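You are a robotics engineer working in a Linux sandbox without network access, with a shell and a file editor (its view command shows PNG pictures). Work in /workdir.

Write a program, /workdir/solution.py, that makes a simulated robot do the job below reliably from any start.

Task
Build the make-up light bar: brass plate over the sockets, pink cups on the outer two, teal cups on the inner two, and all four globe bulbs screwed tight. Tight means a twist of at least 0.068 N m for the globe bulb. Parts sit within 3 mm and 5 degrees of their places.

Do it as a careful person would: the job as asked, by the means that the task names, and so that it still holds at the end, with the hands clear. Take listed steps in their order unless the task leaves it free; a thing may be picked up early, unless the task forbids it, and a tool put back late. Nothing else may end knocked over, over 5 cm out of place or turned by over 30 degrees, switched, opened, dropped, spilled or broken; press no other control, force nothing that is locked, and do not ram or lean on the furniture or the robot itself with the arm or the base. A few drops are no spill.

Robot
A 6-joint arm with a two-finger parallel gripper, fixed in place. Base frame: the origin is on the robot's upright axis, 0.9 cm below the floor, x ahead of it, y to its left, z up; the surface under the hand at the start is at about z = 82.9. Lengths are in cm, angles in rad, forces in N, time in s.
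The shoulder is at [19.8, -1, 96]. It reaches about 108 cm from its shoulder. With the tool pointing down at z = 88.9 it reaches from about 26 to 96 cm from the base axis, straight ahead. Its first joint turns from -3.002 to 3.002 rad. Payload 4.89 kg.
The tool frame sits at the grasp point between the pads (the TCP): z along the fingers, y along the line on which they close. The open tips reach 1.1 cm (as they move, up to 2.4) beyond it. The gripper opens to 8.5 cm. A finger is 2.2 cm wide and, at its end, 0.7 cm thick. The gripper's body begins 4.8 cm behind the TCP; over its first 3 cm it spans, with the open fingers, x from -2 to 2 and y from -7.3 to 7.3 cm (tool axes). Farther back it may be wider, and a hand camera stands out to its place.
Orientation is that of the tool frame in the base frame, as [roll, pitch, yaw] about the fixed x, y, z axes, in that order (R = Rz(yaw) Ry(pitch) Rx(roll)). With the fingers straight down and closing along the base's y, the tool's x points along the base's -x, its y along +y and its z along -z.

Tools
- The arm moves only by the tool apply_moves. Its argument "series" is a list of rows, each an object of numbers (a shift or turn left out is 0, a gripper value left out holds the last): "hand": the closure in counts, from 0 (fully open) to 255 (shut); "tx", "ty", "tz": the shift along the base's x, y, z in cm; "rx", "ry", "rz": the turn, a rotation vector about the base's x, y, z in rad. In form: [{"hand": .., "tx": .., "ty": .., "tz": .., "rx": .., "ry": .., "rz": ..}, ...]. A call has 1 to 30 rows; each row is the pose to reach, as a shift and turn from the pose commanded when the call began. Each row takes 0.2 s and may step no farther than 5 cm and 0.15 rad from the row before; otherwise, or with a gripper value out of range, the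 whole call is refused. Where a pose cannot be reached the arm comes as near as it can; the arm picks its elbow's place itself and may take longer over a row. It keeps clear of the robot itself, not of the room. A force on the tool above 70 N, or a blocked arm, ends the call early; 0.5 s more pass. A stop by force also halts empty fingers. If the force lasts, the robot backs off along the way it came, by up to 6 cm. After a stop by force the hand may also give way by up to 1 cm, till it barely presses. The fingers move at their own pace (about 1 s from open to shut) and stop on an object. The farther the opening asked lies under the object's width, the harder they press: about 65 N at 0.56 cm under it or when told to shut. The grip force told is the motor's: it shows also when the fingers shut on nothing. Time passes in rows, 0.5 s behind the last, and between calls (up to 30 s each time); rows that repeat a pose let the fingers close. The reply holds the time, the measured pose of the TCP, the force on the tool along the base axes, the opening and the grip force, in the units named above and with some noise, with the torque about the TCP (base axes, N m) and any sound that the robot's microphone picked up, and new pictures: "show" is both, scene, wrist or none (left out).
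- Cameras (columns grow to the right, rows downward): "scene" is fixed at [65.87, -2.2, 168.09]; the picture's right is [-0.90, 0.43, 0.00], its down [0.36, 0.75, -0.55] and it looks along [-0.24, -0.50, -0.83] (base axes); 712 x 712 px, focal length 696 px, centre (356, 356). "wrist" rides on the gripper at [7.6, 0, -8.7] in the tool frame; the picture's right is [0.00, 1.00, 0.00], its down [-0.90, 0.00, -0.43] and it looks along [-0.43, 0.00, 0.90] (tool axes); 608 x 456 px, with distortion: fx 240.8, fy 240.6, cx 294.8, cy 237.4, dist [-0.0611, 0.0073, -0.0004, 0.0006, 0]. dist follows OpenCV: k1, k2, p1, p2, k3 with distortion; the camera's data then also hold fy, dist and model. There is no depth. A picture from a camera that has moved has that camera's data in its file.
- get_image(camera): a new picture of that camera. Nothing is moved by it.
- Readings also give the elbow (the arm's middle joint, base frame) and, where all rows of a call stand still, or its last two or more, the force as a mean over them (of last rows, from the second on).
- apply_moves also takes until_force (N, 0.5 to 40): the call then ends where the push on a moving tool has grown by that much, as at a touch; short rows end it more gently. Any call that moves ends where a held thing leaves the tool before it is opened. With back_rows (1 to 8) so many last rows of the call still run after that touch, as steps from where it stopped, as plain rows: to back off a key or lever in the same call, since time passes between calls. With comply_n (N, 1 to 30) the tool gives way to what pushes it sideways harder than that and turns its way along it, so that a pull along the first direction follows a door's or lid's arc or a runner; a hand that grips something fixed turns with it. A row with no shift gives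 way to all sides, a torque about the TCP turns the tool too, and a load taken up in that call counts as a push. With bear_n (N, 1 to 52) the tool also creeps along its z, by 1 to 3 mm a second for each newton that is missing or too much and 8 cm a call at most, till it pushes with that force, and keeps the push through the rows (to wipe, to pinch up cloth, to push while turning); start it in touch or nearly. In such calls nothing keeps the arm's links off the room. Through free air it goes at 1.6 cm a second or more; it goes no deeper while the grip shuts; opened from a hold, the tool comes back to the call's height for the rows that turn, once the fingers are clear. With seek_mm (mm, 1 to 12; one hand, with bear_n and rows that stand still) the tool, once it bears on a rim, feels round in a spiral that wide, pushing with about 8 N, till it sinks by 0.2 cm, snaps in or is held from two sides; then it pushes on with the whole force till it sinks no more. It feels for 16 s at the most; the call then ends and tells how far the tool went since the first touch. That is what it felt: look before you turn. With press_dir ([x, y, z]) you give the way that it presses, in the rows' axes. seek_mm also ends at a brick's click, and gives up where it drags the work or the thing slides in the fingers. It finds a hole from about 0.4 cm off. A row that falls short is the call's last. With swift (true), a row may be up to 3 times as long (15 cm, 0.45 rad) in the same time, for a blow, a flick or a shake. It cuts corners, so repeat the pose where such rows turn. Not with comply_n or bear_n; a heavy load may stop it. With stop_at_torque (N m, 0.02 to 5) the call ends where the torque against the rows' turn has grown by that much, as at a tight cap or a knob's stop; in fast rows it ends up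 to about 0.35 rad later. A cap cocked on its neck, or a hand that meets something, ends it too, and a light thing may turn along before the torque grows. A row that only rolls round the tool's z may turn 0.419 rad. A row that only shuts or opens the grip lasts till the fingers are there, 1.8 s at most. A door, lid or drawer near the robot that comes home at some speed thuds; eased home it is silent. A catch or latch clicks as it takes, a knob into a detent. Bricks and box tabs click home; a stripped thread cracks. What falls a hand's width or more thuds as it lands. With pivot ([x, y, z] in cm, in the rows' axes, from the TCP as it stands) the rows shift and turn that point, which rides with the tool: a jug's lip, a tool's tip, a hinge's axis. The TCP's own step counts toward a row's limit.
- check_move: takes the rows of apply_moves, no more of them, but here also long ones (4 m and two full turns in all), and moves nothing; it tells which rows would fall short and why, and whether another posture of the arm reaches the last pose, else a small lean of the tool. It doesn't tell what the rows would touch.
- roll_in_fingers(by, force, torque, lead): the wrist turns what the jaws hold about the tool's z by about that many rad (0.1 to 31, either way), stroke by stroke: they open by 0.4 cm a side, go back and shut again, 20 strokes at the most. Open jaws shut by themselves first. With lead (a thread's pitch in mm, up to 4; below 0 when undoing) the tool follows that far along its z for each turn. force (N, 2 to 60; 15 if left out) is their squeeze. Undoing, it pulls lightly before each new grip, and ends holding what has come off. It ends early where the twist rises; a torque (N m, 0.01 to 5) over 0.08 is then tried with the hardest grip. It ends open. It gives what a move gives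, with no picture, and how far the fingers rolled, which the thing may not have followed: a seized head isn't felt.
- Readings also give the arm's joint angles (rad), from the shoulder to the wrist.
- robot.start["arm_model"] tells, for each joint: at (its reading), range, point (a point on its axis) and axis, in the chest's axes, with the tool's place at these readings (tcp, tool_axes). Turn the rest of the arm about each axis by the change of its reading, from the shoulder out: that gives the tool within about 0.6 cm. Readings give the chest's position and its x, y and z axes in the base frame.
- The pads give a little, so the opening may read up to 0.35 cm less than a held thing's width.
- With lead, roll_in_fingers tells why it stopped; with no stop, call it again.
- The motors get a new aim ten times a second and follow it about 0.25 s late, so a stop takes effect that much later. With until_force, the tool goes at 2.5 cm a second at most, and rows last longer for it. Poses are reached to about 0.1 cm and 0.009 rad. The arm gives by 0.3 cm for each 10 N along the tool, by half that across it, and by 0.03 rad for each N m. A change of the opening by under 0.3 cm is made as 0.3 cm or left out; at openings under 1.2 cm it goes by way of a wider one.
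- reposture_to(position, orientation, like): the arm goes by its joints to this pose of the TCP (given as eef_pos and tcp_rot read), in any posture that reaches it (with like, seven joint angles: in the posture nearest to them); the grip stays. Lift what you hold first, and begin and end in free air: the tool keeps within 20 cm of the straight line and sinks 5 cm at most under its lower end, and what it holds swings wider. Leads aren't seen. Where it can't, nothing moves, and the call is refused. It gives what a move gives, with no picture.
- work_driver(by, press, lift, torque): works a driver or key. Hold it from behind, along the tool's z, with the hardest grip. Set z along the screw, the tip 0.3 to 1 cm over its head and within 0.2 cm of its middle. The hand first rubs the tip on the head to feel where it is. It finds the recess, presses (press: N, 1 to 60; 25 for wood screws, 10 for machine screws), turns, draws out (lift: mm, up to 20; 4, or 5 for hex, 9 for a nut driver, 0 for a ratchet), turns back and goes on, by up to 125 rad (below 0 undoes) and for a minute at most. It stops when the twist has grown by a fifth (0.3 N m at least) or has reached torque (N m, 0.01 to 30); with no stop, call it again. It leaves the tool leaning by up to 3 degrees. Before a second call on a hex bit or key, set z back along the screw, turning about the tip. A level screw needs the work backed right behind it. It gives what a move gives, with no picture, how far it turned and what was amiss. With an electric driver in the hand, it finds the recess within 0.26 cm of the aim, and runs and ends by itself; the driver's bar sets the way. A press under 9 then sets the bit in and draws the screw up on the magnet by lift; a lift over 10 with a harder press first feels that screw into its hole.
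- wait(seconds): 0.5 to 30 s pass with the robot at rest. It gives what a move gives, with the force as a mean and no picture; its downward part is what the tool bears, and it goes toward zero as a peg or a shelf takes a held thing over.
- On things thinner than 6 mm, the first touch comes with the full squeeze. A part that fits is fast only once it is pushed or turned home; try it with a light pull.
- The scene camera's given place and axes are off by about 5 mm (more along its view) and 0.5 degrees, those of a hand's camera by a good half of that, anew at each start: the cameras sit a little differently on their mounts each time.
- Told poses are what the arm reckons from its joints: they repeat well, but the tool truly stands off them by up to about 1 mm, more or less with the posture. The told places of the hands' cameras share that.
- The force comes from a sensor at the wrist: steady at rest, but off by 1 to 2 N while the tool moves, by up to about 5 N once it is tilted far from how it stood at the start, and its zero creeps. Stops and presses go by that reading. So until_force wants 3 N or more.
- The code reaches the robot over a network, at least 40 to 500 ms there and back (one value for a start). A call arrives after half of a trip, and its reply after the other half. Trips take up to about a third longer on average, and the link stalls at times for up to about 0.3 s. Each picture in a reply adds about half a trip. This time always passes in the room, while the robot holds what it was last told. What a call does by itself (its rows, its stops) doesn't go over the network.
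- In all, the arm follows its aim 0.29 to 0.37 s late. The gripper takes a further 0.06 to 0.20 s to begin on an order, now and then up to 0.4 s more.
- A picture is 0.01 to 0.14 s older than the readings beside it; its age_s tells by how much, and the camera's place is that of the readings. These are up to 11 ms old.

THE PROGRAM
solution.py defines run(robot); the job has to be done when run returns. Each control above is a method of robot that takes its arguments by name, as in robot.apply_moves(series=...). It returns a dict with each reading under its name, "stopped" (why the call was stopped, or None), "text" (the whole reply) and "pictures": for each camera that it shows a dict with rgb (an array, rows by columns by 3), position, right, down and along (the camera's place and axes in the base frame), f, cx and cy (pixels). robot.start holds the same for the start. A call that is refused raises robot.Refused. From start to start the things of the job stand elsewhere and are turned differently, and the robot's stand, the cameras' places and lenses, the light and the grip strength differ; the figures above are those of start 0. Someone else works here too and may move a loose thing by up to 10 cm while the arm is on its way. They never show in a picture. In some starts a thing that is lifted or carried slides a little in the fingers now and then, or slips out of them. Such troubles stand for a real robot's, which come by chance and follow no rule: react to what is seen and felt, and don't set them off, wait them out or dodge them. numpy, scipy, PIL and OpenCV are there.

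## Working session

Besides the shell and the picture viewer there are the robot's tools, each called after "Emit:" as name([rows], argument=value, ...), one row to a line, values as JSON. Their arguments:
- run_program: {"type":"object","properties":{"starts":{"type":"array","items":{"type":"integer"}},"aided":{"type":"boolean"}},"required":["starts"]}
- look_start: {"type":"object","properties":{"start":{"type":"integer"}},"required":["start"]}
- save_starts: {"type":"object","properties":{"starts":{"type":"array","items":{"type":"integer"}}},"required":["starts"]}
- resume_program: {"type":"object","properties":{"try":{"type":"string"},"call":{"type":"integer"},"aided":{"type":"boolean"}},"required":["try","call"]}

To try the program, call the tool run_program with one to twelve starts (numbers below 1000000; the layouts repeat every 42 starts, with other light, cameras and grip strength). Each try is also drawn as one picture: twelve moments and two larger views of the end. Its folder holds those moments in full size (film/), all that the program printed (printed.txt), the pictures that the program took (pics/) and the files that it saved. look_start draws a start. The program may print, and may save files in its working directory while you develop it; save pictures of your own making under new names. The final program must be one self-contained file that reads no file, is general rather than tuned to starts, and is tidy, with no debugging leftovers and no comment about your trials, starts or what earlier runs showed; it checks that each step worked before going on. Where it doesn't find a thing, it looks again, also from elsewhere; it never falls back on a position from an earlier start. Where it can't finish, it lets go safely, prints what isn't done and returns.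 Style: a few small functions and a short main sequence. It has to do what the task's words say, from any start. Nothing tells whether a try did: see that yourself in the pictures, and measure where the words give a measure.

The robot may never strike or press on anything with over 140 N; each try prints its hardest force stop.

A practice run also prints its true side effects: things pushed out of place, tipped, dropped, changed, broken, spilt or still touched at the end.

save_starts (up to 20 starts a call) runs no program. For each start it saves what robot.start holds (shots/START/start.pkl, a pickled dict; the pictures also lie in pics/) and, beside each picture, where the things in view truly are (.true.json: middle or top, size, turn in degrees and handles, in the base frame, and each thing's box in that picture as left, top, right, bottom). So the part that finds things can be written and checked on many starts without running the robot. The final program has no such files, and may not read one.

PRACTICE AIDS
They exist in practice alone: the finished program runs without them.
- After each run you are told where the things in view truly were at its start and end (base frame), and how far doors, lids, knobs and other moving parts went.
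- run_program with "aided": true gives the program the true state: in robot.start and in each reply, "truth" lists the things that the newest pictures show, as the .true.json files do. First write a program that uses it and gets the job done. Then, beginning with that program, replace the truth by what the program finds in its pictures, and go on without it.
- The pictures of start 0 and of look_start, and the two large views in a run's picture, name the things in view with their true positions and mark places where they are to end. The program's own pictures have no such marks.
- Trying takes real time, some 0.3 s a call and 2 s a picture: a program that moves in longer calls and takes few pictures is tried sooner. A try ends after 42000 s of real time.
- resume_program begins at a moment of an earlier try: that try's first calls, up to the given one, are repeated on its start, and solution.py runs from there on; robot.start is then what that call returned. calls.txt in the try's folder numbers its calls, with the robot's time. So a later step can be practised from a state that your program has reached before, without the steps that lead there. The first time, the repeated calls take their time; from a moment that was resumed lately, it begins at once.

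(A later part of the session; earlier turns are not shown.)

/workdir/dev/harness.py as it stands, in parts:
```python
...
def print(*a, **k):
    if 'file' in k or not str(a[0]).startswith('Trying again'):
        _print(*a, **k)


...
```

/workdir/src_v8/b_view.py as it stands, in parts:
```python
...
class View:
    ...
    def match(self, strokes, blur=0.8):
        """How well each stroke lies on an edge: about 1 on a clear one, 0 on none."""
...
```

Emit:
run_program(starts=[1065,1071,1072,1073,1074,1075,1076,1077,1078,1079,1080,1081])

```text
start 1065: the program ran to its end; ended at 864 s after 439 calls; force stops 0; side effects: none; picture: runs/068_start1065/film.png
truly, at the start (base frame, cm): brass cover plate middle [59.8, 21.8, 83.9], turned -90.0 degrees; fluted socket cup middle [41.7, 55.1, 82.9], turned -41.0 degrees; fluted socket cup middle [56.8, 54.8, 84.1], turned -90.0 degrees; fluted socket cup middle [70.0, 54.7, 84.1], turned -90.0 degrees; fluted socket cup middle [63.4, 54.7, 84.1], turned -90.0 degrees; globe bulb middle [69.1, 30.9, 87.5], turned -90.0 degrees; globe bulb middle [69.1, 22.9, 87.5], turned -90.0 degrees; globe bulb middle [69.0, 14.9, 87.5], turned -90.0 degrees; globe bulb middle [68.9, 6.9, 87.5], turned -90.0 degrees; curling wand switch middle [58.6, -8.0, 86.4], turned to -0.0 degrees (shut 0.0, open 50.0); curling wand middle [59.0, -18.0, 83.8], turned -90.0 degrees; lavender oil bottle pump middle [69.8, -26.6, 97.6], slid to -0.0 (shut 0.0, open 1.4); rechargeable cell middle [69.1, -8.2, 82.8], turned -70.0 degrees; light bar base middle [50.8, 21.8, 85.4], turned -90.0 degrees; lavender oil bottle middle [70.4, -26.6, 88.6], turned -90.0 degrees; sprung minus contact middle [81.6, -9.2,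 84.3], slid to -0.0 (shut 0.0, open 0.4)
truly, at the end (base frame, cm): brass cover plate middle [50.9, 21.8, 84.9], turned -91.0 degrees; fluted socket cup middle [50.7, 9.2, 86.6], turned -86.0 degrees; fluted socket cup middle [50.8, 17.6, 86.6], turned -129.0 degrees; fluted socket cup middle [50.9, 26.1, 86.6], turned -122.0 degrees; fluted socket cup middle [51.0, 34.6, 86.6], turned -127.0 degrees; globe bulb middle [50.9, 34.6, 89.9], turned -111.0 degrees; globe bulb middle [50.9, 26.1, 89.9], turned -101.0 degrees; globe bulb middle [50.8, 17.6, 89.9], turned -91.0 degrees; globe bulb middle [50.7, 9.1, 89.9], turned -81.0 degrees; light bar base middle [50.8, 21.9, 85.4], turned -91.0 degrees; light bar work board middle [59.9, 31.5, 83.6], turned -90.0 degrees; wax heat dial middle [74.2, 43.8, 85.9], turned to 0.0 degrees (shut 0.0, open 140.0); wide middle drawer middle [40.0, 49.6, 71.6], slid to 0.0 (shut 0.0, open 24.0); wax warmer middle [83.0, 43.8, 85.7], turned -90.0 degrees; nail lamp button middle [85.8, 17.3, 92.8], slid to -0.0 (shut 0.0, open 0.3); roller heater switch middle [77.1, 58.8, 84.7], turned to -0.0 degrees (shut 0.0, open 50.0)
truly, parts that move: curling wand switch turns from 0 (shut) to 50 (open) degrees: -0 at the start, -0 to -0 on the way, -0 at the end; lavender oil bottle pump slides from 0 (shut) to 14 (open) mm: -0 at the start, -0 to -0 on the way, -0 at the end; sprung minus contact slides from 0 (shut) to 4 (open) mm: -0 at the start, -0 to -0 on the way, -0 at the end; nail lamp button slides from 0 (shut) to 3 (open) mm: -0 at the start, -0 to -0 on the way, -0 at the end; wax heat dial turns from 0 (shut) to 140 (open) degrees: 0 at the start, 0 to 0 on the way, 0 at the end; roller drawer slides from 0 (shut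) to 240 (open) mm: 0 at the start, 0 to 0 on the way, 0 at the end; wide middle drawer slides from 0 (shut) to 240 (open) mm: 0 at the start, 0 to 0 on the way, 0 at the end; hair dryer switch turns from 0 (shut) to 50 (open) degrees: -0 at the start, -0 to -0 on the way, -0 at the end
The light bar is built.

start 1071: the program ran to its end; ended at 1061 s after 440 calls; force stops 0; side effects: none; picture: runs/068_start1071/film.png
truly, at the start (base frame, cm): brass cover plate middle [49.9, 47.6, 83.7], turned -77.0 degrees; fluted socket cup middle [28.4, 81.2, 83.5], turned -146.0 degrees; fluted socket cup middle [39.6, 79.1, 84.0], turned -77.0 degrees; fluted socket cup middle [52.4, 82.0, 84.0], turned -77.0 degrees; fluted socket cup middle [46.0, 80.5, 84.0], turned -77.0 degrees; globe bulb middle [56.9, 58.6, 87.3], turned -77.0 degrees; globe bulb middle [58.6, 50.8, 87.3], turned -77.0 degrees; globe bulb middle [60.4, 43.0, 87.3], turned -77.0 degrees; globe bulb middle [62.1, 35.2, 87.3], turned -77.0 degrees; lavender oil bottle pump middle [70.5, 2.7, 97.5], slid to -0.0 (shut 0.0, open 1.4); curling wand switch middle [55.4, 18.3, 86.2], turned to -0.0 degrees (shut 0.0, open 50.0); curling wand middle [58.1, 8.7, 83.6], turned -77.0 degrees; lavender oil bottle middle [71.1, 2.8, 88.4], turned -77.0 degrees; rose face cloth middle [41.4, -9.2, 82.1], its own corners [[55.1, -20.0, 82.1], [52.5, 3.7, 82.1], [28.4, 1.2, 82.1], [31.1, -22.5, 82.1]], 100% lying open; rechargeable cell middle [65.7, 20.5, 82.6], turned -57.0 degrees; oil diffuser lid middle [84.0, 7.2, 92.6], turned to -0.0 degrees (shut 0.0, open 100.0)
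truly, at the end (base frame, cm): brass cover plate middle [41.1, 45.6, 84.7], turned -78.0 degrees; fluted socket cup middle [38.4, 58.1, 86.5], turned -156.0 degrees; fluted socket cup middle [42.1, 41.5, 86.5], turned -125.0 degrees; fluted socket cup middle [40.2, 49.8, 86.5], turned -113.0 degrees; fluted socket cup middle [43.9, 33.2, 86.5], turned -124.0 degrees; globe bulb middle [38.3, 58.1, 89.8], turned -105.0 degrees; globe bulb middle [40.2, 49.8, 89.8], turned -95.0 degrees; globe bulb middle [42.0, 41.5, 89.8], turned -95.0 degrees; globe bulb middle [43.8, 33.2, 89.8], turned -85.0 degrees; light bar base middle [41.1, 45.6, 85.3], turned -78.0 degrees; light bar work board middle [47.8, 57.1, 83.5], turned -78.0 degrees; wax heat dial middle [59.0, 72.4, 85.8], turned to 0.0 degrees (shut 0.0, open 140.0); wide middle drawer middle [24.3, 70.3, 71.4], slid to 0.0 (shut 0.0, open 24.0); wax warmer middle [67.6, 74.3, 85.5], turned -77.0 degrees; nail lamp button middle [76.2, 49.1, 92.7], slid to -0.0 (shut 0.0, open 0.3); roller heater switch middle [58.4, 87.6, 84.6], turned to -0.0 degrees (shut 0.0, open 50.0)
truly, parts that move: lavender oil bottle pump slides from 0 (shut) to 14 (open) mm: -0 at the start, -0 to -0 on the way, -0 at the end; curling wand switch turns from 0 (shut) to 50 (open) degrees: -0 at the start, -0 to -0 on the way, -0 at the end; oil diffuser lid turns from 0 (shut) to 100 (open) degrees: -0 at the start, -0 to -0 on the way, -0 at the end; nail lamp button slides from 0 (shut) to 3 (open) mm: -0 at the start, -0 to -0 on the way, -0 at the end; wax heat dial turns from 0 (shut) to 140 (open) degrees: 0 at the start, 0 to 0 on the way, 0 at the end; roller drawer slides from 0 (shut) to 240 (open) mm: 39 at the start,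 39 to 39 on the way, 39 at the end; wide middle drawer slides from 0 (shut) to 240 (open) mm: 0 at the start, 0 to 0 on the way, 0 at the end; roller heater switch turns from 0 (shut) to 50 (open) degrees: -0 at the start, -0 to -0 on the way, -0 at the end
The light bar is built.

start 1072: the program ran to its end; ended at 871 s after 440 calls; force stops 0; side effects: none; picture: runs/068_start1072/film.png
truly, at the start (base frame, cm): brass cover plate middle [30.6, -61.4, 83.4], turned -180.0 degrees; fluted socket cup middle [65.9, -47.4, 83.2], turned 47.0 degrees; fluted socket cup middle [63.6, -57.9, 83.7], turned -180.0 degrees; fluted socket cup middle [63.7, -71.1, 83.7], turned -180.0 degrees; fluted socket cup middle [63.7, -64.5, 83.7], turned -180.0 degrees; globe bulb middle [39.9, -70.5, 87.0], turned -180.0 degrees; globe bulb middle [31.9, -70.5, 87.0], turned -180.0 degrees; globe bulb middle [23.9, -70.6, 87.0], turned -180.0 degrees; globe bulb middle [15.9, -70.6, 87.0], turned -180.0 degrees; light bar base middle [30.6, -52.4, 85.0], turned -180.0 degrees; light bar work board middle [40.3, -61.3, 83.2], turned -180.0 degrees
truly, at the end (base frame, cm): brass cover plate middle [30.6, -52.4, 84.4], turned -180.0 degrees; fluted socket cup middle [43.4, -52.3, 86.2], turned 30.0 degrees; fluted socket cup middle [26.4, -52.4, 86.2], turned 150.0 degrees; fluted socket cup middle [34.9, -52.4, 86.2], turned 146.0 degrees; fluted socket cup middle [17.9, -52.5, 86.2], turned 150.0 degrees; globe bulb middle [43.3, -52.3, 89.5], turned 161.0 degrees; globe bulb middle [34.8, -52.3, 89.5], turned 171.0 degrees; globe bulb middle [26.3, -52.4, 89.5], turned -180.0 degrees; globe bulb middle [17.8, -52.4, 89.5], turned -180.0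 degrees; light bar base middle [30.6, -52.4, 85.0], turned -180.0 degrees; light bar work board middle [40.3, -61.3, 83.2], turned -180.0 degrees; wax heat dial middle [52.9, -75.4, 85.5], turned to 0.0 degrees (shut 0.0, open 140.0); wax warmer middle [53.0, -84.2, 85.2], turned -180.0 degrees; nail lamp button middle [26.5, -87.4, 92.4], slid to -0.0 (shut 0.0, open 0.3); roller heater switch middle [67.9, -78.1, 84.3], turned to -0.0 degrees (shut 0.0, open 50.0); hair dryer middle [76.9, -66.1, 85.1], turned -180.0 degrees
truly, parts that move: nail lamp button slides from 0 (shut) to 3 (open) mm: -0 at the start, -0 to -0 on the way, -0 at the end; wax heat dial turns from 0 (shut) to 140 (open) degrees: 0 at the start, 0 to 0 on the way, 0 at the end; curling wand switch turns from 0 (shut) to 50 (open) degrees: -0 at the start, -0 to -0 on the way, -0 at the end; roller heater switch turns from 0 (shut) to 50 (open) degrees: -0 at the start, -0 to -0 on the way, -0 at the end; hair dryer switch turns from 0 (shut) to 50 (open) degrees: -0 at the start, -0 to -0 on the way, -0 at the end; roller heater lid turns from 0 (shut) to 95 (open) degrees: -0 at the start, -0 to -0 on the way, -0 at the end; sprung minus contact slides from 0 (shut) to 4 (open) mm: -0 at the start, -0 to -0 on the way, -0 at the end
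The light bar is built.

start 1073: the program ran to its end; ended at 908 s after 467 calls; force stops 0; side effects: none; picture: runs/068_start1073/film.png
truly, at the start (base frame, cm): brass cover plate middle [43.0, -55.8, 84.7], turned -166.0 degrees; fluted socket cup middle [78.8, -35.9, 83.7], turned 59.0 degrees; fluted socket cup middle [74.2, -44.5, 84.9], turned -166.0 degrees; fluted socket cup middle [77.5, -57.3, 84.9], turned -166.0 degrees; fluted socket cup middle [75.8, -50.9, 84.9], turned -166.0 degrees; globe bulb middle [54.2, -62.5, 88.3], turned -166.0 degrees; globe bulb middle [46.5, -64.5, 88.3], turned -166.0 degrees; globe bulb middle [38.7, -66.4, 88.3], turned -166.0 degrees; globe bulb middle [31.0, -68.4, 88.3], turned -166.0 degrees; light bar base middle [40.8, -47.1, 86.2], turned -166.0 degrees; light bar work board middle [52.4, -53.5, 84.4], turned -166.0 degrees; wax heat dial middle [68.1, -64.2, 86.7], turned to 0.0 degrees (shut 0.0, open 140.0)
truly, at the end (base frame, cm): brass cover plate middle [40.7, -47.1, 85.7], turned -166.0 degrees; fluted socket cup middle [53.1, -44.0, 87.4], turned 12.0 degrees; fluted socket cup middle [36.6, -48.2, 87.4], turned 158.0 degrees; fluted socket cup middle [44.9, -46.1, 87.4], turned 166.0 degrees; fluted socket cup middle [28.4, -50.2, 87.4], turned 165.0 degrees; globe bulb middle [53.0, -43.9, 90.7], turned 179.0 degrees; globe bulb middle [44.8, -46.0, 90.7], turned -172.0 degrees; globe bulb middle [36.6, -48.1, 90.7], turned -172.0 degrees; globe bulb middle [28.3, -50.2, 90.7], turned -161.0 degrees; light bar base middle [40.7, -47.1, 86.2], turned -166.0 degrees; light bar work board middle [52.4, -53.5, 84.4], turned -166.0 degrees; wax heat dial middle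 [68.1, -64.2, 86.7], turned to 0.0 degrees (shut 0.0, open 140.0); wax warmer middle [70.2, -72.7, 86.5], turned -166.0 degrees; nail lamp button middle [45.3, -82.1, 93.6], slid to -0.0 (shut 0.0, open 0.3); roller heater switch middle [83.3, -63.1, 85.6], turned to -0.0 degrees (shut 0.0, open 50.0); hair dryer middle [89.1, -49.4, 86.3], turned -166.0 degrees
truly, parts that move: wax heat dial turns from 0 (shut) to 140 (open) degrees: 0 at the start, 0 to 0 on the way, 0 at the end; nail lamp button slides from 0 (shut) to 3 (open) mm: -0 at the start, -0 to -0 on the way, -0 at the end; curling wand switch turns from 0 (shut) to 50 (open) degrees: -0 at the start, -0 to -0 on the way, -0 at the end; roller heater switch turns from 0 (shut) to 50 (open) degrees: -0 at the start, -0 to -0 on the way, -0 at the end; hair dryer switch turns from 0 (shut) to 50 (open) degrees: -0 at the start, -0 to -0 on the way, -0 at the end; roller heater lid turns from 0 (shut) to 95 (open) degrees: -0 at the start, -0 to -0 on the way, -0 at the end; sprung minus contact slides from 0 (shut) to 4 (open) mm: -0 at the start, -0 to -0 on the way, -0 at the end
Trying again: the pink cup is not in the fingers.
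The light bar is built.

start 1074: the program ran to its end; ended at 980 s after 448 calls; force stops 0; side effects: none; picture: runs/068_start1074/film.png
truly, at the start (base frame, cm): brass cover plate middle [36.3, -61.8, 84.4], turned 179.0 degrees; fluted socket cup middle [68.5, -47.4, 83.5], turned 70.0 degrees; fluted socket cup middle [69.4, -59.2, 84.7], turned 179.0 degrees; fluted socket cup middle [69.1, -72.4, 84.7], turned 179.0 degrees; fluted socket cup middle [69.3, -65.8, 84.7], turned 179.0 degrees; globe bulb middle [45.3, -71.2, 88.0], turned 179.0 degrees; globe bulb middle [37.3, -71.0, 88.0], turned 179.0 degrees; globe bulb middle [29.3, -70.9, 88.0], turned 179.0 degrees; globe bulb middle [21.3, -70.7, 88.0], turned 179.0 degrees
truly, at the end (base frame, cm): brass cover plate middle [36.4, -52.8, 85.4], turned 179.0 degrees; fluted socket cup middle [23.7, -52.7, 87.2], turned 28.0 degrees; fluted socket cup middle [32.2, -52.8, 87.2], turned 135.0 degrees; fluted socket cup middle [40.7, -52.9, 87.2], turned 148.0 degrees; fluted socket cup middle [49.2, -53.1, 87.2], turned 143.0 degrees; globe bulb middle [49.2, -53.0, 90.5], turned 158.0 degrees; globe bulb middle [40.7, -52.9, 90.5], turned 168.0 degrees; globe bulb middle [32.2, -52.7, 90.5], turned 168.0 degrees; globe bulb middle [23.7, -52.6, 90.5], turned 178.0 degrees; light bar base middle [36.5, -52.8, 86.0], turned 179.0 degrees; light bar work board middle [46.0, -62.0, 84.2], turned 179.0 degrees; wax heat dial middle [58.2, -76.5, 86.5], turned to 0.0 degrees (shut 0.0, open 140.0); wax warmer middle [58.1, -85.3, 86.2], turned 179.0 degrees; wide middle drawer middle [64.5, -38.0, 72.1], slid to 4.25 (shut 0.0, open 24.0); nail lamp button middle [31.5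, -87.7, 93.4], slid to -0.0 (shut 0.0, open 0.3); roller heater switch middle [73.2, -79.5, 85.3], turned to -0.0 degrees (shut 0.0, open 50.0)
truly, parts that move: nail lamp button slides from 0 (shut) to 3 (open) mm: -0 at the start, -0 to -0 on the way, -0 at the end; wax heat dial turns from 0 (shut) to 140 (open) degrees: 0 at the start, 0 to 0 on the way, 0 at the end; curling wand switch turns from 0 (shut) to 50 (open) degrees: -0 at the start, -0 to -0 on the way, -0 at the end; roller drawer slides from 0 (shut) to 240 (open) mm: 0 at the start, 0 to 0 on the way, 0 at the end; wide middle drawer slides from 0 (shut) to 240 (open) mm: 42.5 at the start, 42.5 to 42.5 on the way, 42.5 at the end; roller heater switch turns from 0 (shut) to 50 (open) degrees: -0 at the start, -0 to -0 on the way, -0 at the end; hair dryer switch turns from 0 (shut) to 50 (open) degrees: -0 at the start, -0 to -0 on the way, -0 at the end; roller heater lid turns from 0 (shut) to 95 (open) degrees: -0 at the start, -0 to -0 on the way, -0 at the end
The light bar is built.

start 1075: the program ran to its end; ended at 990 s after 442 calls; force stops 0; side effects: none; picture: runs/068_start1075/film.png
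truly, at the start (base frame, cm): brass cover plate middle [60.6, 27.4, 83.0], turned -93.0 degrees; fluted socket cup middle [49.6, 68.7, 82.0], turned -66.0 degrees; fluted socket cup middle [59.0, 60.5, 83.2], turned -93.0 degrees; fluted socket cup middle [72.2, 59.9, 83.2], turned -93.0 degrees; fluted socket cup middle [65.6, 60.2, 83.2], turned -93.0 degrees; globe bulb middle [70.2, 36.1, 86.6], turned -93.0 degrees; globe bulb middle [69.8, 28.1, 86.6], turned -93.0 degrees; globe bulb middle [69.4, 20.1, 86.6], turned -93.0 degrees; globe bulb middle [69.0, 12.2, 86.6], turned -93.0 degrees; curling wand switch middle [58.0, -2.3, 85.5], turned to -0.0 degrees (shut 0.0, open 50.0); light bar base middle [51.6, 27.9, 84.5], turned -93.0 degrees; curling wand middle [58.0, -12.3, 82.9], turned -93.0 degrees; rechargeable cell middle [68.5, -3.0, 81.9], turned -73.0 degrees; nail lamp button middle [86.3, 21.8, 91.9], slid to -0.0 (shut 0.0, open 0.3); light bar work board middle [61.1, 37.1, 82.7], turned -93.0 degrees; lavender oil bottle pump middle [68.4, -21.4, 96.7], slid to -0.0 (shut 0.0, open 1.4)
truly, at the end (base frame, cm): brass cover plate middle [51.6, 27.9, 84.0], turned -93.0 degrees; fluted socket cup middle [52.2, 40.6, 85.7], turned -112.0 degrees; fluted socket cup middle [51.4, 23.6, 85.7], turned -140.0 degrees; fluted socket cup middle [51.8, 32.1, 85.7], turned -127.0 degrees; fluted socket cup middle [50.9, 15.1, 85.7], turned -133.0 degrees; globe bulb middle [52.2, 40.6, 89.0], turned -116.0 degrees; globe bulb middle [51.8, 32.1, 89.0], turned -106.0 degrees; globe bulb middle [51.3, 23.6, 89.0], turned -106.0 degrees; globe bulb middle [50.9, 15.1, 89.0], turned -96.0 degrees; light bar base middle [51.5, 27.8, 84.5], turned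 -93.0 degrees; light bar work board middle [61.1, 37.1, 82.7], turned -93.0 degrees; wax heat dial middle [75.9, 48.8, 85.0], turned to 0.0 degrees (shut 0.0, open 140.0); wax warmer middle [84.7, 48.4, 84.8], turned -93.0 degrees; nail lamp button middle [86.3, 21.8, 91.9], slid to -0.0 (shut 0.0, open 0.3); roller heater switch middle [79.5, 63.7, 83.9], turned to -0.0 degrees (shut 0.0, open 50.0); hair dryer middle [68.0, 73.3, 84.6], turned -93.0 degrees
truly, parts that move: curling wand switch turns from 0 (shut) to 50 (open) degrees: -0 at the start, -0 to -0 on the way, -0 at the end; nail lamp button slides from 0 (shut) to 3 (open) mm: -0 at the start, -0 to -0 on the way, -0 at the end; lavender oil bottle pump slides from 0 (shut) to 14 (open) mm: -0 at the start, -0 to -0 on the way, -0 at the end; wax heat dial turns from 0 (shut) to 140 (open) degrees: 0 at the start, 0 to 0 on the way, 0 at the end; roller heater switch turns from 0 (shut) to 50 (open) degrees: -0 at the start, -0 to -0 on the way, -0 at the end; hair dryer switch turns from 0 (shut) to 50 (open) degrees: -0 at the start, -0 to -0 on the way, -0 at the end; roller heater lid turns from 0 (shut) to 95 (open) degrees: -0 at the start, -0 to -0 on the way, -0 at the end; sprung minus contact slides from 0 (shut) to 4 (open) mm: -0 at the start, -0 to -0 on the way, -0 at the end
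The light bar is built.

start 1076: the program ran to its end; ended at 1070 s after 472 calls; force stops 0; side effects: none; picture: runs/068_start1076/film.png
truly, at the start (base frame, cm): brass cover plate middle [63.0, 20.7, 83.8], turned -101.0 degrees; fluted socket cup middle [57.0, 57.9, 83.8], turned -112.0 degrees; fluted socket cup middle [66.3, 53.7, 84.0], turned -101.0 degrees; fluted socket cup middle [79.2, 51.1, 84.0], turned -101.0 degrees; fluted socket cup middle [72.7, 52.4, 84.0], turned -101.0 degrees; globe bulb middle [73.8, 27.9, 87.4], turned -101.0 degrees; globe bulb middle [72.3, 20.0, 87.4], turned -101.0 degrees; globe bulb middle [70.7, 12.2, 87.4], turned -101.0 degrees; globe bulb middle [69.1, 4.4, 87.4], turned -101.0 degrees; light bar base middle [54.2, 22.4, 85.3], turned -101.0 degrees; light bar work board middle [64.9, 30.2, 83.5], turned -101.0 degrees
truly, at the end (base frame, cm): brass cover plate middle [54.2, 22.6, 84.8], turned -102.0 degrees; fluted socket cup middle [56.6, 35.0, 86.5], turned -137.0 degrees; fluted socket cup middle [53.3, 18.3, 86.5], turned -149.0 degrees; fluted socket cup middle [55.0, 26.7, 86.5], turned -138.0 degrees; fluted socket cup middle [51.7, 10.0, 86.5], turned -147.0 degrees; globe bulb middle [56.6, 35.0, 89.8], turned -122.0 degrees; globe bulb middle [55.0, 26.7, 89.8], turned -122.0 degrees; globe bulb middle [53.3, 18.3, 89.8], turned -112.0 degrees; globe bulb middle [51.6, 10.0, 89.8], turned -103.0 degrees; light bar base middle [54.1, 22.5, 85.3], turned -101.0 degrees; light bar work board middle [64.9, 30.2, 83.5], turned -101.0 degrees; wax heat dial middle [81.3, 39.6, 85.8], turned to 0.0 degrees (shut 0.0, open 140.0); wax warmer middle [89.9, 37.9, 85.6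], turned -101.0 degrees; nail lamp button middle [87.6, 11.3, 92.7], slid to -0.0 (shut 0.0, open 0.3); roller heater switch middle [87.0, 53.8, 84.7], turned to -0.0 degrees (shut 0.0, open 50.0); hair dryer middle [77.0, 65.0, 85.4], turned -101.0 degrees
truly, parts that move: curling wand switch turns from 0 (shut) to 50 (open) degrees: -0 at the start, -0 to -0 on the way, -0 at the end; nail lamp button slides from 0 (shut) to 3 (open) mm: -0 at the start, -0 to -0 on the way, -0 at the end; wax heat dial turns from 0 (shut) to 140 (open) degrees: 0 at the start, 0 to 0 on the way, 0 at the end; roller heater switch turns from 0 (shut) to 50 (open) degrees: -0 at the start, -0 to -0 on the way, -0 at the end; hair dryer switch turns from 0 (shut) to 50 (open) degrees: -0 at the start, -0 to -0 on the way, -0 at the end; roller heater lid turns from 0 (shut) to 95 (open) degrees: -0 at the start, -0 to -0 on the way, -0 at the end; sprung minus contact slides from 0 (shut) to 4 (open) mm: -0 at the start, -0 to -0 on the way, -0 at the end
Trying again: the brass plate is not in the fingers.
The light bar is built.

start 1077: the program ran to its end; ended at 844 s after 442 calls; force stops 0; side effects: none; picture: runs/068_start1077/film.png
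truly, at the start (base frame, cm): brass cover plate middle [52.2, 39.5, 84.0], turned -82.0 degrees; fluted socket cup middle [29.3, 69.0, 83.1], turned 169.0 degrees; fluted socket cup middle [44.1, 71.6, 84.3], turned -82.0 degrees; fluted socket cup middle [57.2, 73.5, 84.3], turned -82.0 degrees; fluted socket cup middle [50.6, 72.6, 84.3], turned -82.0 degrees; globe bulb middle [59.9, 49.9, 87.6], turned -82.0 degrees; globe bulb middle [61.1, 42.0, 87.6], turned -82.0 degrees; globe bulb middle [62.3, 34.1, 87.6], turned -82.0 degrees; globe bulb middle [63.5, 26.2, 87.6], turned -82.0 degrees
truly, at the end (base frame, cm): brass cover plate middle [43.2, 38.1, 85.0], turned -82.0 degrees; fluted socket cup middle [45.2, 25.4, 86.8], turned 117.0 degrees; fluted socket cup middle [43.9, 33.9, 86.8], turned -127.0 degrees; fluted socket cup middle [42.6, 42.3, 86.8], turned -123.0 degrees; fluted socket cup middle [41.4, 50.7, 86.8], turned -124.0 degrees; globe bulb middle [41.4, 50.7, 90.1], turned -104.0 degrees; globe bulb middle [42.6, 42.3, 90.1], turned -103.0 degrees; globe bulb middle [43.9, 33.9, 90.1], turned -93.0 degrees; globe bulb middle [45.1, 25.5, 90.1], turned -84.0 degrees; light bar base middle [43.2, 38.1, 85.6], turned -82.0 degrees; light bar work board middle [50.8, 49.0, 83.8], turned -82.0 degrees; wax heat dial middle [63.0, 63.5, 86.1], turned to 0.0 degrees (shut 0.0, open 140.0); wax warmer middle [71.7, 64.8, 85.8], turned -82.0 degrees; nail lamp button middle [78.5, 39.0, 93.0], slid to -0.0 (shut 0.0, open 0.3); roller heater switch middle [63.5, 78.7, 84.9], turned to -0.0 degrees (shut 0.0, open 50.0); hair dryer middle [50.4, 85.9, 85.6], turned -82.0 degrees
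truly, parts that move: nail lamp button slides from 0 (shut) to 3 (open) mm: -0 at the start, -0 to -0 on the way, -0 at the end; wax heat dial turns from 0 (shut) to 140 (open) degrees: 0 at the start, 0 to 0 on the way, 0 at the end; curling wand switch turns from 0 (shut) to 50 (open) degrees: -0 at the start, -0 to -0 on the way, -0 at the end; roller drawer slides from 0 (shut) to 240 (open) mm: 32.1 at the start, 32.1 to 32.1 on the way, 32.1 at the end; roller heater switch turns from 0 (shut) to 50 (open) degrees: -0 at the start, -0 to -0 on the way, -0 at the end; hair dryer switch turns from 0 (shut) to 50 (open) degrees: -0 at the start, -0 to -0 on the way, -0 at the end; roller heater lid turns from 0 (shut) to 95 (open) degrees: -0 at the start, -0 to -0 on the way, -0 at the end; sprung minus contact slides from 0 (shut) to 4 (open) mm: -0 at the start, -0 to -0 on the way, -0 at the end
The light bar is built.

start 1078: the program ran to its end; ended at 835 s after 444 calls; force stops 0; side effects: none; picture: runs/068_start1078/film.png
truly, at the start (base frame, cm): brass cover plate middle [51.5, -37.1, 83.0], turned -134.0 degrees; fluted socket cup middle [65.8, -3.0, 83.0], turned -124.0 degrees; fluted socket cup middle [72.0, -11.0, 83.2], turned -134.0 degrees; fluted socket cup middle [81.5, -20.1, 83.2], turned -134.0 degrees; fluted socket cup middle [76.7, -15.5, 83.2], turned -134.0 degrees; globe bulb middle [64.6, -36.8, 86.6], turned -134.0 degrees; globe bulb middle [59.0, -42.6, 86.6], turned -134.0 degrees; globe bulb middle [53.5, -48.4, 86.6], turned -134.0 degrees; globe bulb middle [48.0, -54.2, 86.6], turned -134.0 degrees; curling wand switch middle [30.2, -58.0, 85.5], turned to -0.0 degrees (shut 0.0, open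 50.0); curling wand middle [23.7, -65.5, 82.9], turned -134.0 degrees; rose face cloth middle [-0.4, -61.6, 81.3], its own corners [[-1.8, -79.0, 81.3], [16.5, -63.6, 81.3], [1.0, -45.0, 81.3], [-17.2, -60.5, 81.3]], 100% lying open; light bar base middle [45.0, -30.9, 84.5], turned -134.0 degrees; lavender oil bottle pump middle [25.7, -79.2, 96.7], slid to -0.0 (shut 0.0, open 1.4); rechargeable cell middle [37.8, -65.3, 81.9], turned -114.0 degrees; lavender oil bottle middle [26.1, -79.6, 87.7], turned -134.0 degrees
truly, at the end (base frame, cm): brass cover plate middle [45.1, -30.9, 84.0], turned -134.0 degrees; fluted socket cup middle [53.9, -21.7, 85.7], turned -142.0 degrees; fluted socket cup middle [42.1, -33.9, 85.7], turned -157.0 degrees; fluted socket cup middle [48.0, -27.7, 85.7], turned -157.0 degrees; fluted socket cup middle [36.2, -40.0, 85.7], turned -153.0 degrees; globe bulb middle [53.9, -21.7, 89.0], turned -137.0 degrees; globe bulb middle [48.0, -27.8, 89.0], turned -128.0 degrees; globe bulb middle [42.1, -33.9, 89.0], turned -118.0 degrees; globe bulb middle [36.2, -40.0, 89.0], turned -118.0 degrees; light bar base middle [45.0, -30.9, 84.5], turned -134.0 degrees; light bar work board middle [58.3, -30.1, 82.7], turned -134.0 degrees; wax heat dial middle [77.2, -30.9, 85.0], turned to 0.0 degrees (shut 0.0, open 140.0); wax warmer middle [83.5, -37.0, 84.8], turned -134.0 degrees; nail lamp button middle [67.4, -58.2, 91.9], slid to -0.0 (shut 0.0, open 0.3); roller heater switch middle [89.5, -21.9, 83.8], turned to -0.0 degrees (shut 0.0, open 50.0); hair dryer middle [87.1, -7.2, 84.6], turned -134.0 degrees
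truly, parts that move: curling wand switch turns from 0 (shut) to 50 (open) degrees: -0 at the start, -0 to -0 on the way, -0 at the end; lavender oil bottle pump slides from 0 (shut) to 14 (open) mm: -0 at the start, -0 to -0 on the way, -0 at the end; nail lamp button slides from 0 (shut) to 3 (open) mm: -0 at the start, -0 to -0 on the way, -0 at the end; wax heat dial turns from 0 (shut) to 140 (open) degrees: 0 at the start, 0 to 0 on the way, 0 at the end; roller heater switch turns from 0 (shut) to 50 (open) degrees: -0 at the start, -0 to -0 on the way, -0 at the end; hair dryer switch turns from 0 (shut) to 50 (open) degrees: -0 at the start, -0 to -0 on the way, -0 at the end; roller heater lid turns from 0 (shut) to 95 (open) degrees: -0 at the start, -0 to -0 on the way, -0 at the end
The light bar is built.

start 1079: the program ran to its end; ended at 836 s after 441 calls; force stops 0; side effects: none; picture: runs/068_start1079/film.png
truly, at the start (base frame, cm): brass cover plate middle [32.3, -60.0, 83.0], turned 177.0 degrees; fluted socket cup middle [72.8, -53.0, 82.1], turned 18.0 degrees; fluted socket cup middle [65.4, -58.5, 83.3], turned 177.0 degrees; fluted socket cup middle [64.7, -71.6, 83.3], turned 177.0 degrees; fluted socket cup middle [65.0, -65.1, 83.3], turned 177.0 degrees; globe bulb middle [41.0, -69.7, 86.6], turned 177.0 degrees; globe bulb middle [33.0, -69.3, 86.6], turned 177.0 degrees; globe bulb middle [25.0, -68.9, 86.6], turned 177.0 degrees; globe bulb middle [17.0, -68.5, 86.6], turned 177.0 degrees; lavender oil bottle pump middle [-16.5, -67.9, 96.8], slid to -0.0 (shut 0.0, open 1.4); oil diffuser lid middle [-15.8, -82.1, 91.9], turned to -0.0 degrees (shut 0.0, open 100.0); lavender oil bottle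 middle [-16.6, -68.5, 87.7], turned 177.0 degrees; oil diffuser plug middle [-10.4, -95.1, 107.1], turned 177.0 degrees; diffuser button middle [-15.4, -74.9, 83.2], slid to -0.0 (shut 0.0, open 0.3); oil diffuser middle [-15.7, -81.8, 85.6], turned 177.0 degrees; oil diffuser cord middle [-9.3, -93.7, 89.4]
truly, at the end (base frame, cm): brass cover plate middle [32.7, -51.0, 84.0], turned 177.0 degrees; fluted socket cup middle [45.4, -51.6, 85.8], turned -26.0 degrees; fluted socket cup middle [28.4, -50.7, 85.8], turned 133.0 degrees; fluted socket cup middle [36.9, -51.2, 85.8], turned 138.0 degrees; fluted socket cup middle [20.0, -50.3, 85.8], turned 144.0 degrees; globe bulb middle [45.4, -51.7, 89.1], turned 154.0 degrees; globe bulb middle [36.9, -51.2, 89.1], turned 164.0 degrees; globe bulb middle [28.5, -50.8, 89.1], turned 174.0 degrees; globe bulb middle [20.0, -50.3, 89.1], turned 174.0 degrees; light bar base middle [32.7, -51.0, 84.6], turned 177.0 degrees; light bar work board middle [41.9, -60.5, 82.8], turned 177.0 degrees; wax heat dial middle [53.7, -75.4, 85.1], turned to 0.0 degrees (shut 0.0, open 140.0); wax warmer middle [53.2, -84.2, 84.8], turned 177.0 degrees; wide middle drawer middle [61.2, -37.4, 70.7], slid to 4.04 (shut 0.0, open 24.0); nail lamp button middle [26.6, -85.8, 92.0], slid to -0.0 (shut 0.0, open 0.3); roller heater switch middle [68.5, -78.9, 83.9], turned to -0.0 degrees (shut 0.0, open 50.0)
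truly, parts that move: lavender oil bottle pump slides from 0 (shut) to 14 (open) mm: -0 at the start, -0 to -0 on the way, -0 at the end; oil diffuser lid turns from 0 (shut) to 100 (open) degrees: -0 at the start, -0 to -0 on the way, -0 at the end; diffuser button slides from 0 (shut) to 3 (open) mm: -0 at the start, -0 to -0 on the way, -0 at the end; nail lamp button slides from 0 (shut) to 3 (open) mm: -0 at the start, -0 to -0 on the way, -0 at the end; curling wand switch turns from 0 (shut) to 50 (open) degrees: -0 at the start, -0 to -0 on the way, -0 at the end; wax heat dial turns from 0 (shut) to 140 (open) degrees: 0 at the start, 0 to 0 on the way, 0 at the end; wide middle drawer slides from 0 (shut) to 240 (open) mm: 40.4 at the start, 40.4 to 40.4 on the way, 40.4 at the end; roller heater switch turns from 0 (shut) to 50 (open) degrees: -0 at the start, -0 to -0 on the way, -0 at the end
The light bar is built.

start 1080: the program ran to its end; ended at 897 s after 441 calls; force stops 0; side effects: none; picture: runs/068_start1080/film.png
truly, at the start (base frame, cm): brass cover plate middle [57.9, 18.0, 83.1], turned -55.0 degrees; fluted socket cup middle [24.8, 45.5, 82.1], turned -63.0 degrees; fluted socket cup middle [36.2, 43.0, 83.3], turned -55.0 degrees; fluted socket cup middle [47.0, 50.6, 83.3], turned -55.0 degrees; fluted socket cup middle [41.6, 46.8, 83.3], turned -55.0 degrees; globe bulb middle [60.1, 30.8, 86.7], turned -55.0 degrees; globe bulb middle [64.8, 24.3, 86.7], turned -55.0 degrees; globe bulb middle [69.4, 17.8, 86.7], turned -55.0 degrees; globe bulb middle [74.0, 11.2, 86.7], turned -55.0 degrees; hair dryer middle [35.4, 58.6, 84.7], turned -55.0 degrees; hair dryer switch middle [34.9, 62.3,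 85.9], turned to -0.0 degrees (shut 0.0, open 50.0); water beaker middle [17.5, 71.7, 87.6], turned 125.0 degrees; hot roller middle [32.2, 67.4, 84.1], turned 125.0 degrees; roller heater switch middle [50.3, 58.1, 83.9], turned to -0.0 degrees (shut 0.0, open 50.0); roller heater lid middle [51.6, 68.3, 91.3], turned to -0.0 degrees (shut 0.0, open 95.0)
truly, at the end (base frame, cm): brass cover plate middle [50.5, 12.8, 84.1], turned -55.0 degrees; fluted socket cup middle [43.2, 23.2, 85.8], turned -81.0 degrees; fluted socket cup middle [53.0, 9.3, 85.8], turned -61.0 degrees; fluted socket cup middle [48.0, 16.2, 85.8], turned -54.0 degrees; fluted socket cup middle [57.9, 2.4, 85.8], turned -59.0 degrees; globe bulb middle [43.1, 23.2, 89.1], turned -83.0 degrees; globe bulb middle [48.0, 16.3, 89.1], turned -29.0 degrees; globe bulb middle [53.0, 9.3, 89.1], turned -19.0 degrees; globe bulb middle [57.9, 2.4, 89.1], turned -19.0 degrees; light bar base middle [50.5, 12.8, 84.6], turned -55.0 degrees; light bar work board middle [52.3, 25.9, 82.8], turned -55.0 degrees; wax heat dial middle [56.7, 44.3, 85.1], turned to 0.0 degrees (shut 0.0, open 140.0); wax warmer middle [63.9, 49.4, 84.9], turned -55.0 degrees; nail lamp button middle [81.6, 29.5, 92.0], slid to -0.0 (shut 0.0, open 0.3); roller heater switch middle [50.3, 58.1, 83.9], turned to -0.0 degrees (shut 0.0, open 50.0); hair dryer middle [35.4, 58.6, 84.7], turned -55.0 degrees
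truly, parts that move: hair dryer switch turns from 0 (shut) to 50 (open) degrees: -0 at the start, -0 to -0 on the way, -0 at the end; roller heater switch turns from 0 (shut) to 50 (open) degrees: -0 at the start, -0 to -0 on the way, -0 at the end; roller heater lid turns from 0 (shut) to 95 (open) degrees: -0 at the start, -0 to -0 on the way, -0 at the end; wax heat dial turns from 0 (shut) to 140 (open) degrees: 0 at the start, 0 to 0 on the way, 0 at the end; nail lamp button slides from 0 (shut) to 3 (open) mm: -0 at the start, -0 to -0 on the way, -0 at the end; curling wand switch turns from 0 (shut) to 50 (open) degrees: -0 at the start, -0 to -0 on the way, -0 at the end; cleaner start button slides from 0 (shut) to 3 (open) mm: -0 at the start, -0 to -0 on the way, -0 at the end; sprung minus contact slides from 0 (shut) to 4 (open) mm: -0 at the start, -0 to -0 on the way, -0 at the end
The light bar is built.

start 1081: the program ran to its end; ended at 1137 s after 518 calls; force stops 0; side effects: none; picture: runs/068_start1081/film.png
truly, at the start (base frame, cm): brass cover plate middle [63.9, 13.0, 84.3], turned -99.0 degrees; fluted socket cup middle [58.7, 50.8, 84.6], turned -153.0 degrees; fluted socket cup middle [65.9, 46.1, 84.6], turned -99.0 degrees; fluted socket cup middle [78.9, 44.1, 84.6], turned -99.0 degrees; fluted socket cup middle [72.4, 45.1, 84.6], turned -99.0 degrees; globe bulb middle [74.5, 20.7, 87.9], turned -99.0 degrees; globe bulb middle [73.2, 12.8, 87.9], turned -99.0 degrees; globe bulb middle [71.9, 4.9, 87.9], turned -99.0 degrees; globe bulb middle [70.7, -3.0, 87.9], turned -99.0 degrees
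truly, at the end (base frame, cm): brass cover plate middle [55.1, 14.5, 85.3], turned -99.0 degrees; fluted socket cup middle [57.2, 27.1, 87.1], turned 160.0 degrees; fluted socket cup middle [54.4, 10.4, 87.1], turned -149.0 degrees; fluted socket cup middle [55.8, 18.8, 87.1], turned -131.0 degrees; fluted socket cup middle [53.0, 2.0, 87.1], turned -131.0 degrees; globe bulb middle [57.1, 27.1, 90.4], turned -118.0 degrees; globe bulb middle [55.8, 18.7, 90.4], turned -108.0 degrees; globe bulb middle [54.4, 10.3, 90.4], turned -98.0 degrees; globe bulb middle [53.0, 1.9, 90.4], turned -98.0 degrees; light bar base middle [55.1, 14.5, 85.9], turned -99.0 degrees; light bar work board middle [65.5, 22.6, 84.1], turned -99.0 degrees; wax heat dial middle [81.5, 32.7, 86.4], turned to 0.0 degrees (shut 0.0, open 140.0); wax warmer middle [90.2, 31.3, 86.1], turned -99.0 degrees; nail lamp button middle [88.9, 4.7, 93.3], slid to -0.0 (shut 0.0, open 0.3); roller heater switch middle [86.6, 47.1, 85.2], turned to -0.0 degrees (shut 0.0, open 50.0); hair dryer middle [76.2, 57.8, 86.0], turned -99.0 degrees
truly, parts that move: wide middle drawer slides from 0 (shut) to 240 (open) mm: 25.5 at the start, 25.5 to 25.5 on the way, 25.5 at the end; nail lamp button slides from 0 (shut) to 3 (open) mm: -0 at the start, -0 to -0 on the way, -0 at the end; wax heat dial turns from 0 (shut) to 140 (open) degrees: 0 at the start, 0 to 0 on the way, 0 at the end; curling wand switch turns from 0 (shut) to 50 (open) degrees: -0 at the start, -0 to -0 on the way, -0 at the end; hair dryer switch turns from 0 (shut) to 50 (open) degrees: -0 at the start, -0 to -0 on the way, -0 at the end; roller heater switch turns from 0 (shut) to 50 (open) degrees: -0 at the start, -0 to -0 on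 the way, -0 at the end; roller heater lid turns from 0 (shut) to 95 (open) degrees: -0 at the start, -0 to -0 on the way, -0 at the end; sprung minus contact slides from 0 (shut) to 4 (open) mm: -0 at the start, -0 to -0 on the way, -0 at the end
Trying again: the teal cup is not in the fingers.
Trying again: the teal cup is not in the fingers.
The light bar is built.
```

```bash
cd /workdir; cat dev/ends.py; python dev/ends.py 068 -1; for s in 1073 1076 1081; do echo == $s; grep -n -i "left the tool" runs/068_start$s/calls.txt | cut -c1-200; done; grep -c -i "left the tool" runs/068_*/calls.txt; head -5 runs/068_start1081/calls.txt
```

```text
import sys,glob
from PIL import Image, ImageDraw
runs=sorted(glob.glob(f'runs/{sys.argv[1]}_*'))
W=400; im=Image.new('RGB',(W*4,300*((len(runs)+3)//4)))
for k,r in enumerate(runs):
    f=sorted(glob.glob(r+'/film/*'))[int(sys.argv[2])]
    p=Image.open(f).convert('RGB').resize((W,300)); ImageDraw.Draw(p).text((3,3),r[-4:],fill='red'); im.paste(p,((k%4)*W,(k//4)*300))
im.save('pics/sheet.png')
== 1073
== 1076
== 1081
runs/068_start1065/calls.txt:0
runs/068_start1071/calls.txt:0
runs/068_start1072/calls.txt:0
runs/068_start1073/calls.txt:0
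runs/068_start1074/calls.txt:0
runs/068_start1075/calls.txt:0
runs/068_start1076/calls.txt:0
runs/068_start1077/calls.txt:0
runs/068_start1078/calls.txt:0
runs/068_start1079/calls.txt:0
runs/068_start1080/calls.txt:0
runs/068_start1081/calls.txt:0
1 2.0 s apply_moves
2 2.2 s check_move
3 5.6 s apply_moves
4 6.0 s check_move
5 7.6 s apply_moves
```

View /workdir/pics/sheet.png

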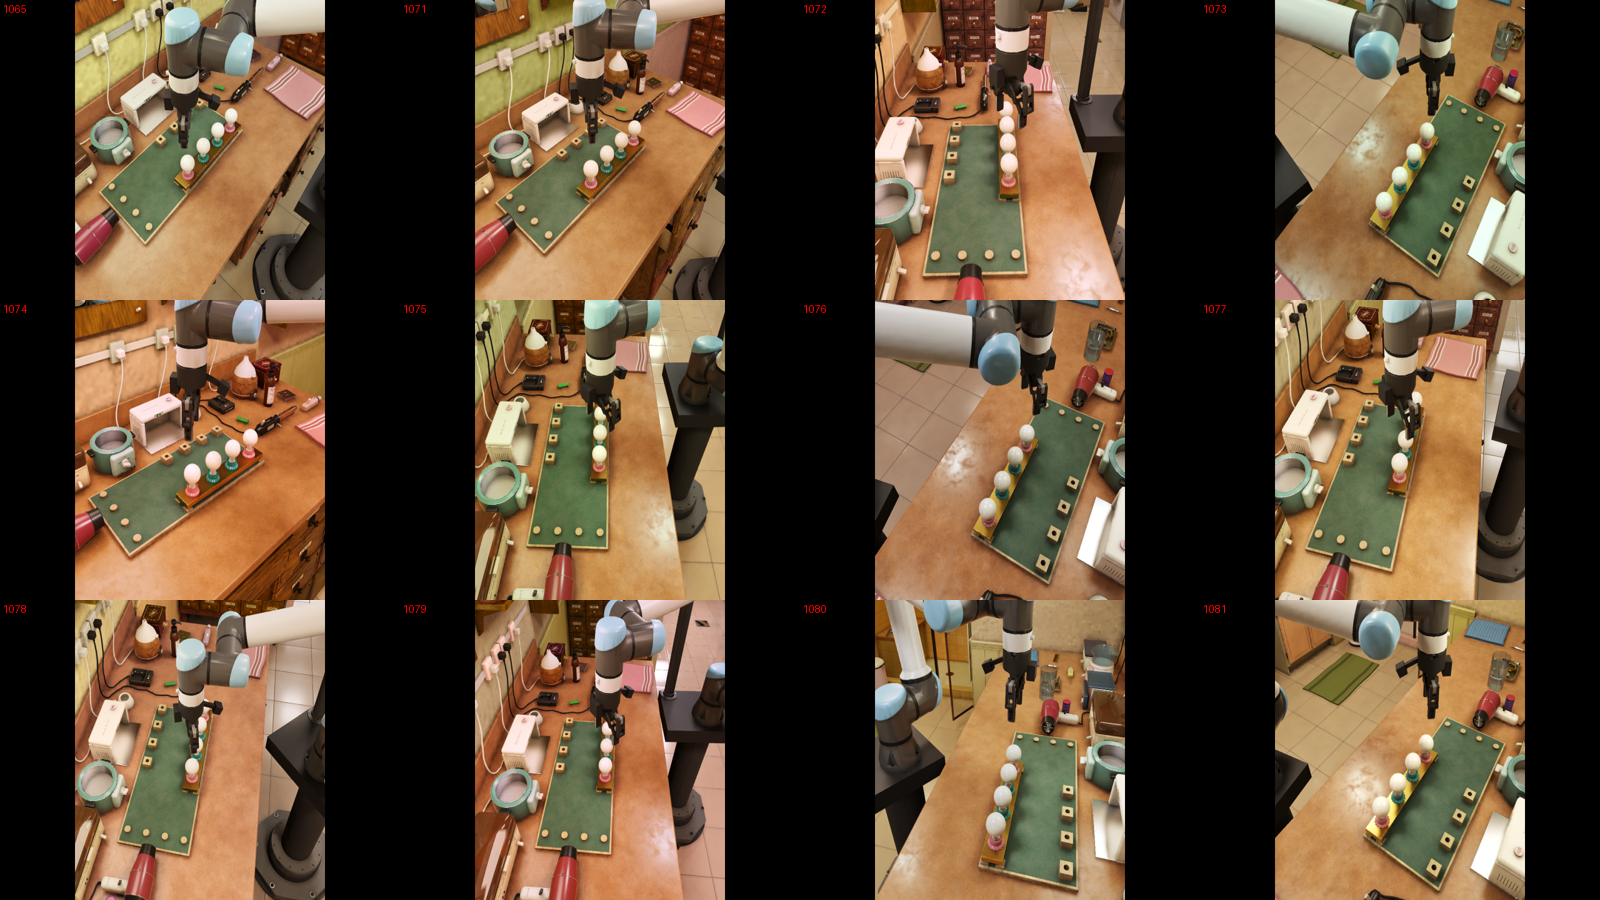

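```bash
cd /workdir; cmp solution.py final_candidate_5.py && echo same; ls runs | tail -14; cat dev/calls.py; cat dev/sheet.py; cat runs/068_start1081/printed.txt | tail -5
```

```text
same
067_start1069
067_start1070
068_start1065
068_start1071
068_start1072
068_start1073
068_start1074
068_start1075
068_start1076
068_start1077
068_start1078
068_start1079
068_start1080
068_start1081
from lib import *
np.set_printoptions(precision=1)
L=load(sys.argv[1])
for i in range(int(sys.argv[2]),min(len(L),int(sys.argv[3]))):
    n,k,r=L[i]
    if n=='apply_moves':
        e=k['series'][-1]
        print(i,r['clock'],len(k['series']),np.array([e.get(a,0) for a in ('tx','ty','tz')]),'->',np.array(r['eef_pos']),'lean %.2f'%(np.pi-toolof(r).tilt()),r['width'],r['gripper_force'],r['contact_force'],(r['stopped'] or '')[:70], np.array(r['joint angles']) if len(sys.argv)>4 else '')
import sys,glob,json,os
from PIL import Image, ImageDraw
run,i0,i1=sys.argv[1],int(sys.argv[2]),int(sys.argv[3])
step=int(sys.argv[4]) if len(sys.argv)>4 else 1
fs=sorted(glob.glob(f'runs/{run}/pics/*wrist.png'),key=lambda f:int(os.path.basename(f).split('_')[0]))
sel=[(f,int(os.path.basename(f).split('_')[0])) for f in fs]
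sel=[s for s in sel if i0<=s[1]<=i1][::step]
print(len(sel),[s[1] for s in sel])
W,H=380,285; C=5
im=Image.new('RGB',(W*C,H*((len(sel)+C-1)//C)))
for k,(f,i) in enumerate(sel):
    p=Image.open(f).resize((W,H)); d=ImageDraw.Draw(p); d.rectangle([0,0,60,12],fill='black'); d.text((2,0),f'pic {i}',fill='yellow')
    im.paste(p,((k%C)*W,(k//C)*H))
im.save('pics/sheet.png')
Trying again: the teal cup is not in the fingers.
Trying again: the teal cup is not in the fingers.
The light bar is built.
```

```bash
cd /workdir; cat > dev/durs.py <<'E'
import sys,re
run,a,b=sys.argv[1],int(sys.argv[2]),int(sys.argv[3])
t0=0;out=[]
for l in open(f'runs/{run}/calls.txt'):
    m=re.match(r'(\d+) ([\d.]+) s (\w+)(.*)',l)
    i,t=int(m[1]),float(m[2])
    if a<=i<=b: out.append(f"{i}:{'c' if m[3]=='check_move' else '%.1f'%(t-t0)}{m[4][:40]}")
    t0=t
print(' '.join(out))
E
python dev/durs.py 068_start1073 40 130; echo; python dev/durs.py 068_start1076 15 90; echo; python dev/durs.py 068_start1081 100 240; python dev/sheet.py 068_start1081 24 55
```

```text
40:1.7 41:2.4 42:1.1 43:0.9 44:c 45:3.6 46:c 47:1.5 48:3.8 49:c 50:2.8 51:13.6 52:c 53:2.0 54:c 55:1.5 56:c 57:1.0 58:1.1 59:3.1 60:2.8 61:1.7 62:1.4 63:1.1 64:4.5 65:1.4 66:2.5 67:3.1 68:1.8 69:2.3 70:1.0 71:0.9 72:c 73:1.5 74:c 75:1.6 76:2.1 77:c 78:3.3 79:9.6 80:c 81:2.3 82:c 83:1.6 84:c 85:0.9 86:1.1 87:2.8 88:2.7 89:1.7 90:1.3 91:2.4 92:1.1 93:0.9 94:c 95:2.3 96:c 97:1.5 98:c 99:3.5 100:c 101:3.1 102:3.5 103:3.1 104:c 105:3.9 106:13.2 107:c 108:2.1 109:c 110:1.5 111:c 112:0.9 113:1.2 114:2.5 115:2.8 116:1.7 117:1.3 118:1.4 119:3.5 120:1.3 121:2.8 122:3.1 123:1.7 124:2.3 125:1.0 126:0.9 127:c 128:2.1 129:c 130:1.5

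15:2.8 16:c 17:4.0 18:c 19:1.9 20:2.1 21:c 22:3.0 23:4.1 24:c 25:2.2 26:c 27:1.8 28:c 29:1.2 30:3.4 31:4.8 32:3.0 33:2.2 34:1.7 35:1.4 36:1.6 37:2.5 38:1.2 39:1.2 40:c 41:3.8 42:c 43:1.7 44:c 45:3.8 46:c 47:3.4 48:3.7 49:7.7 50:c 51:4.6 52:2.2 53:c 54:2.1 55:c 56:1.8 57:c 58:1.3 59:3.3 60:4.8 61:3.0 62:2.2 63:1.5 64:1.4 65:1.8 66:1.5 67:2.5 68:4.4 69:2.0 70:2.5 71:1.4 72:1.2 73:c 74:3.9 75:c 76:1.8 77:4.4 78:c 79:3.0 80:22.8 81:c 82:2.2 83:c 84:1.8 85:c 86:1.2 87:1.8 88:2.9 89:3.0 90:2.2

100:c 101:2.4 102:c 103:1.8 104:2.5 105:c 106:2.8 107:2.4 108:c 109:2.2 110:c 111:1.8 112:c 113:1.1 114:1.9 115:3.0 116:2.9 117:2.0 118:1.6 119:1.4 120:3.9 121:1.6 122:2.5 123:1.2 124:1.2 125:c 126:2.1 127:c 128:1.7 129:c 130:3.7 131:c 132:3.4 133:3.7 134:3.3 135:c 136:3.8 137:2.3 138:c 139:2.0 140:c 141:1.8 142:c 143:1.1 144:1.6 145:4.2 146:2.9 147:2.0 148:1.6 149:2.6 150:1.3 151:1.2 152:c 153:2.0 154:c 155:1.8 156:c 157:3.8 158:c 159:3.3 160:3.8 161:3.4 162:c 163:3.8 164:1.9 165:c 166:2.0 167:c 168:1.7 169:c 170:1.1 171:1.4 172:4.1 173:3.0 174:2.2 175:1.6 176:1.4 177:1.3 178:1.6 179:3.0 180:3.3 181:2.0 182:2.6 183:1.2 184:1.1 185:c 186:1.9 187:c 188:1.8 189:2.4 190:c 191:3.4 192:1.9 193:c 194:2.1 195:c 196:1.8 197:c 198:1.1 199:1.4 200:2.9 201:2.9 202:2.2 203:1.6 204:1.5 205:3.6 206:1.5 207:3.2 208:3.3 209:1.8 210:2.6 211:1.2 212:1.2 213:c 214:2.1 215:c 216:1.7 217:2.4 218:c 219:2.3 220:3.1 221:c 222:2.4 223:c 224:1.7 225:c 226:1.1 227:1.4 228:4.6 229:3.2 230:2.0 231:1.5 232:1.4 233:1.9 234:1.6 235:2.9 236:2.7 237:1.7 238:2.8 239:2.6 240:1.2
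5 [24, 27, 31, 34, 47]
```

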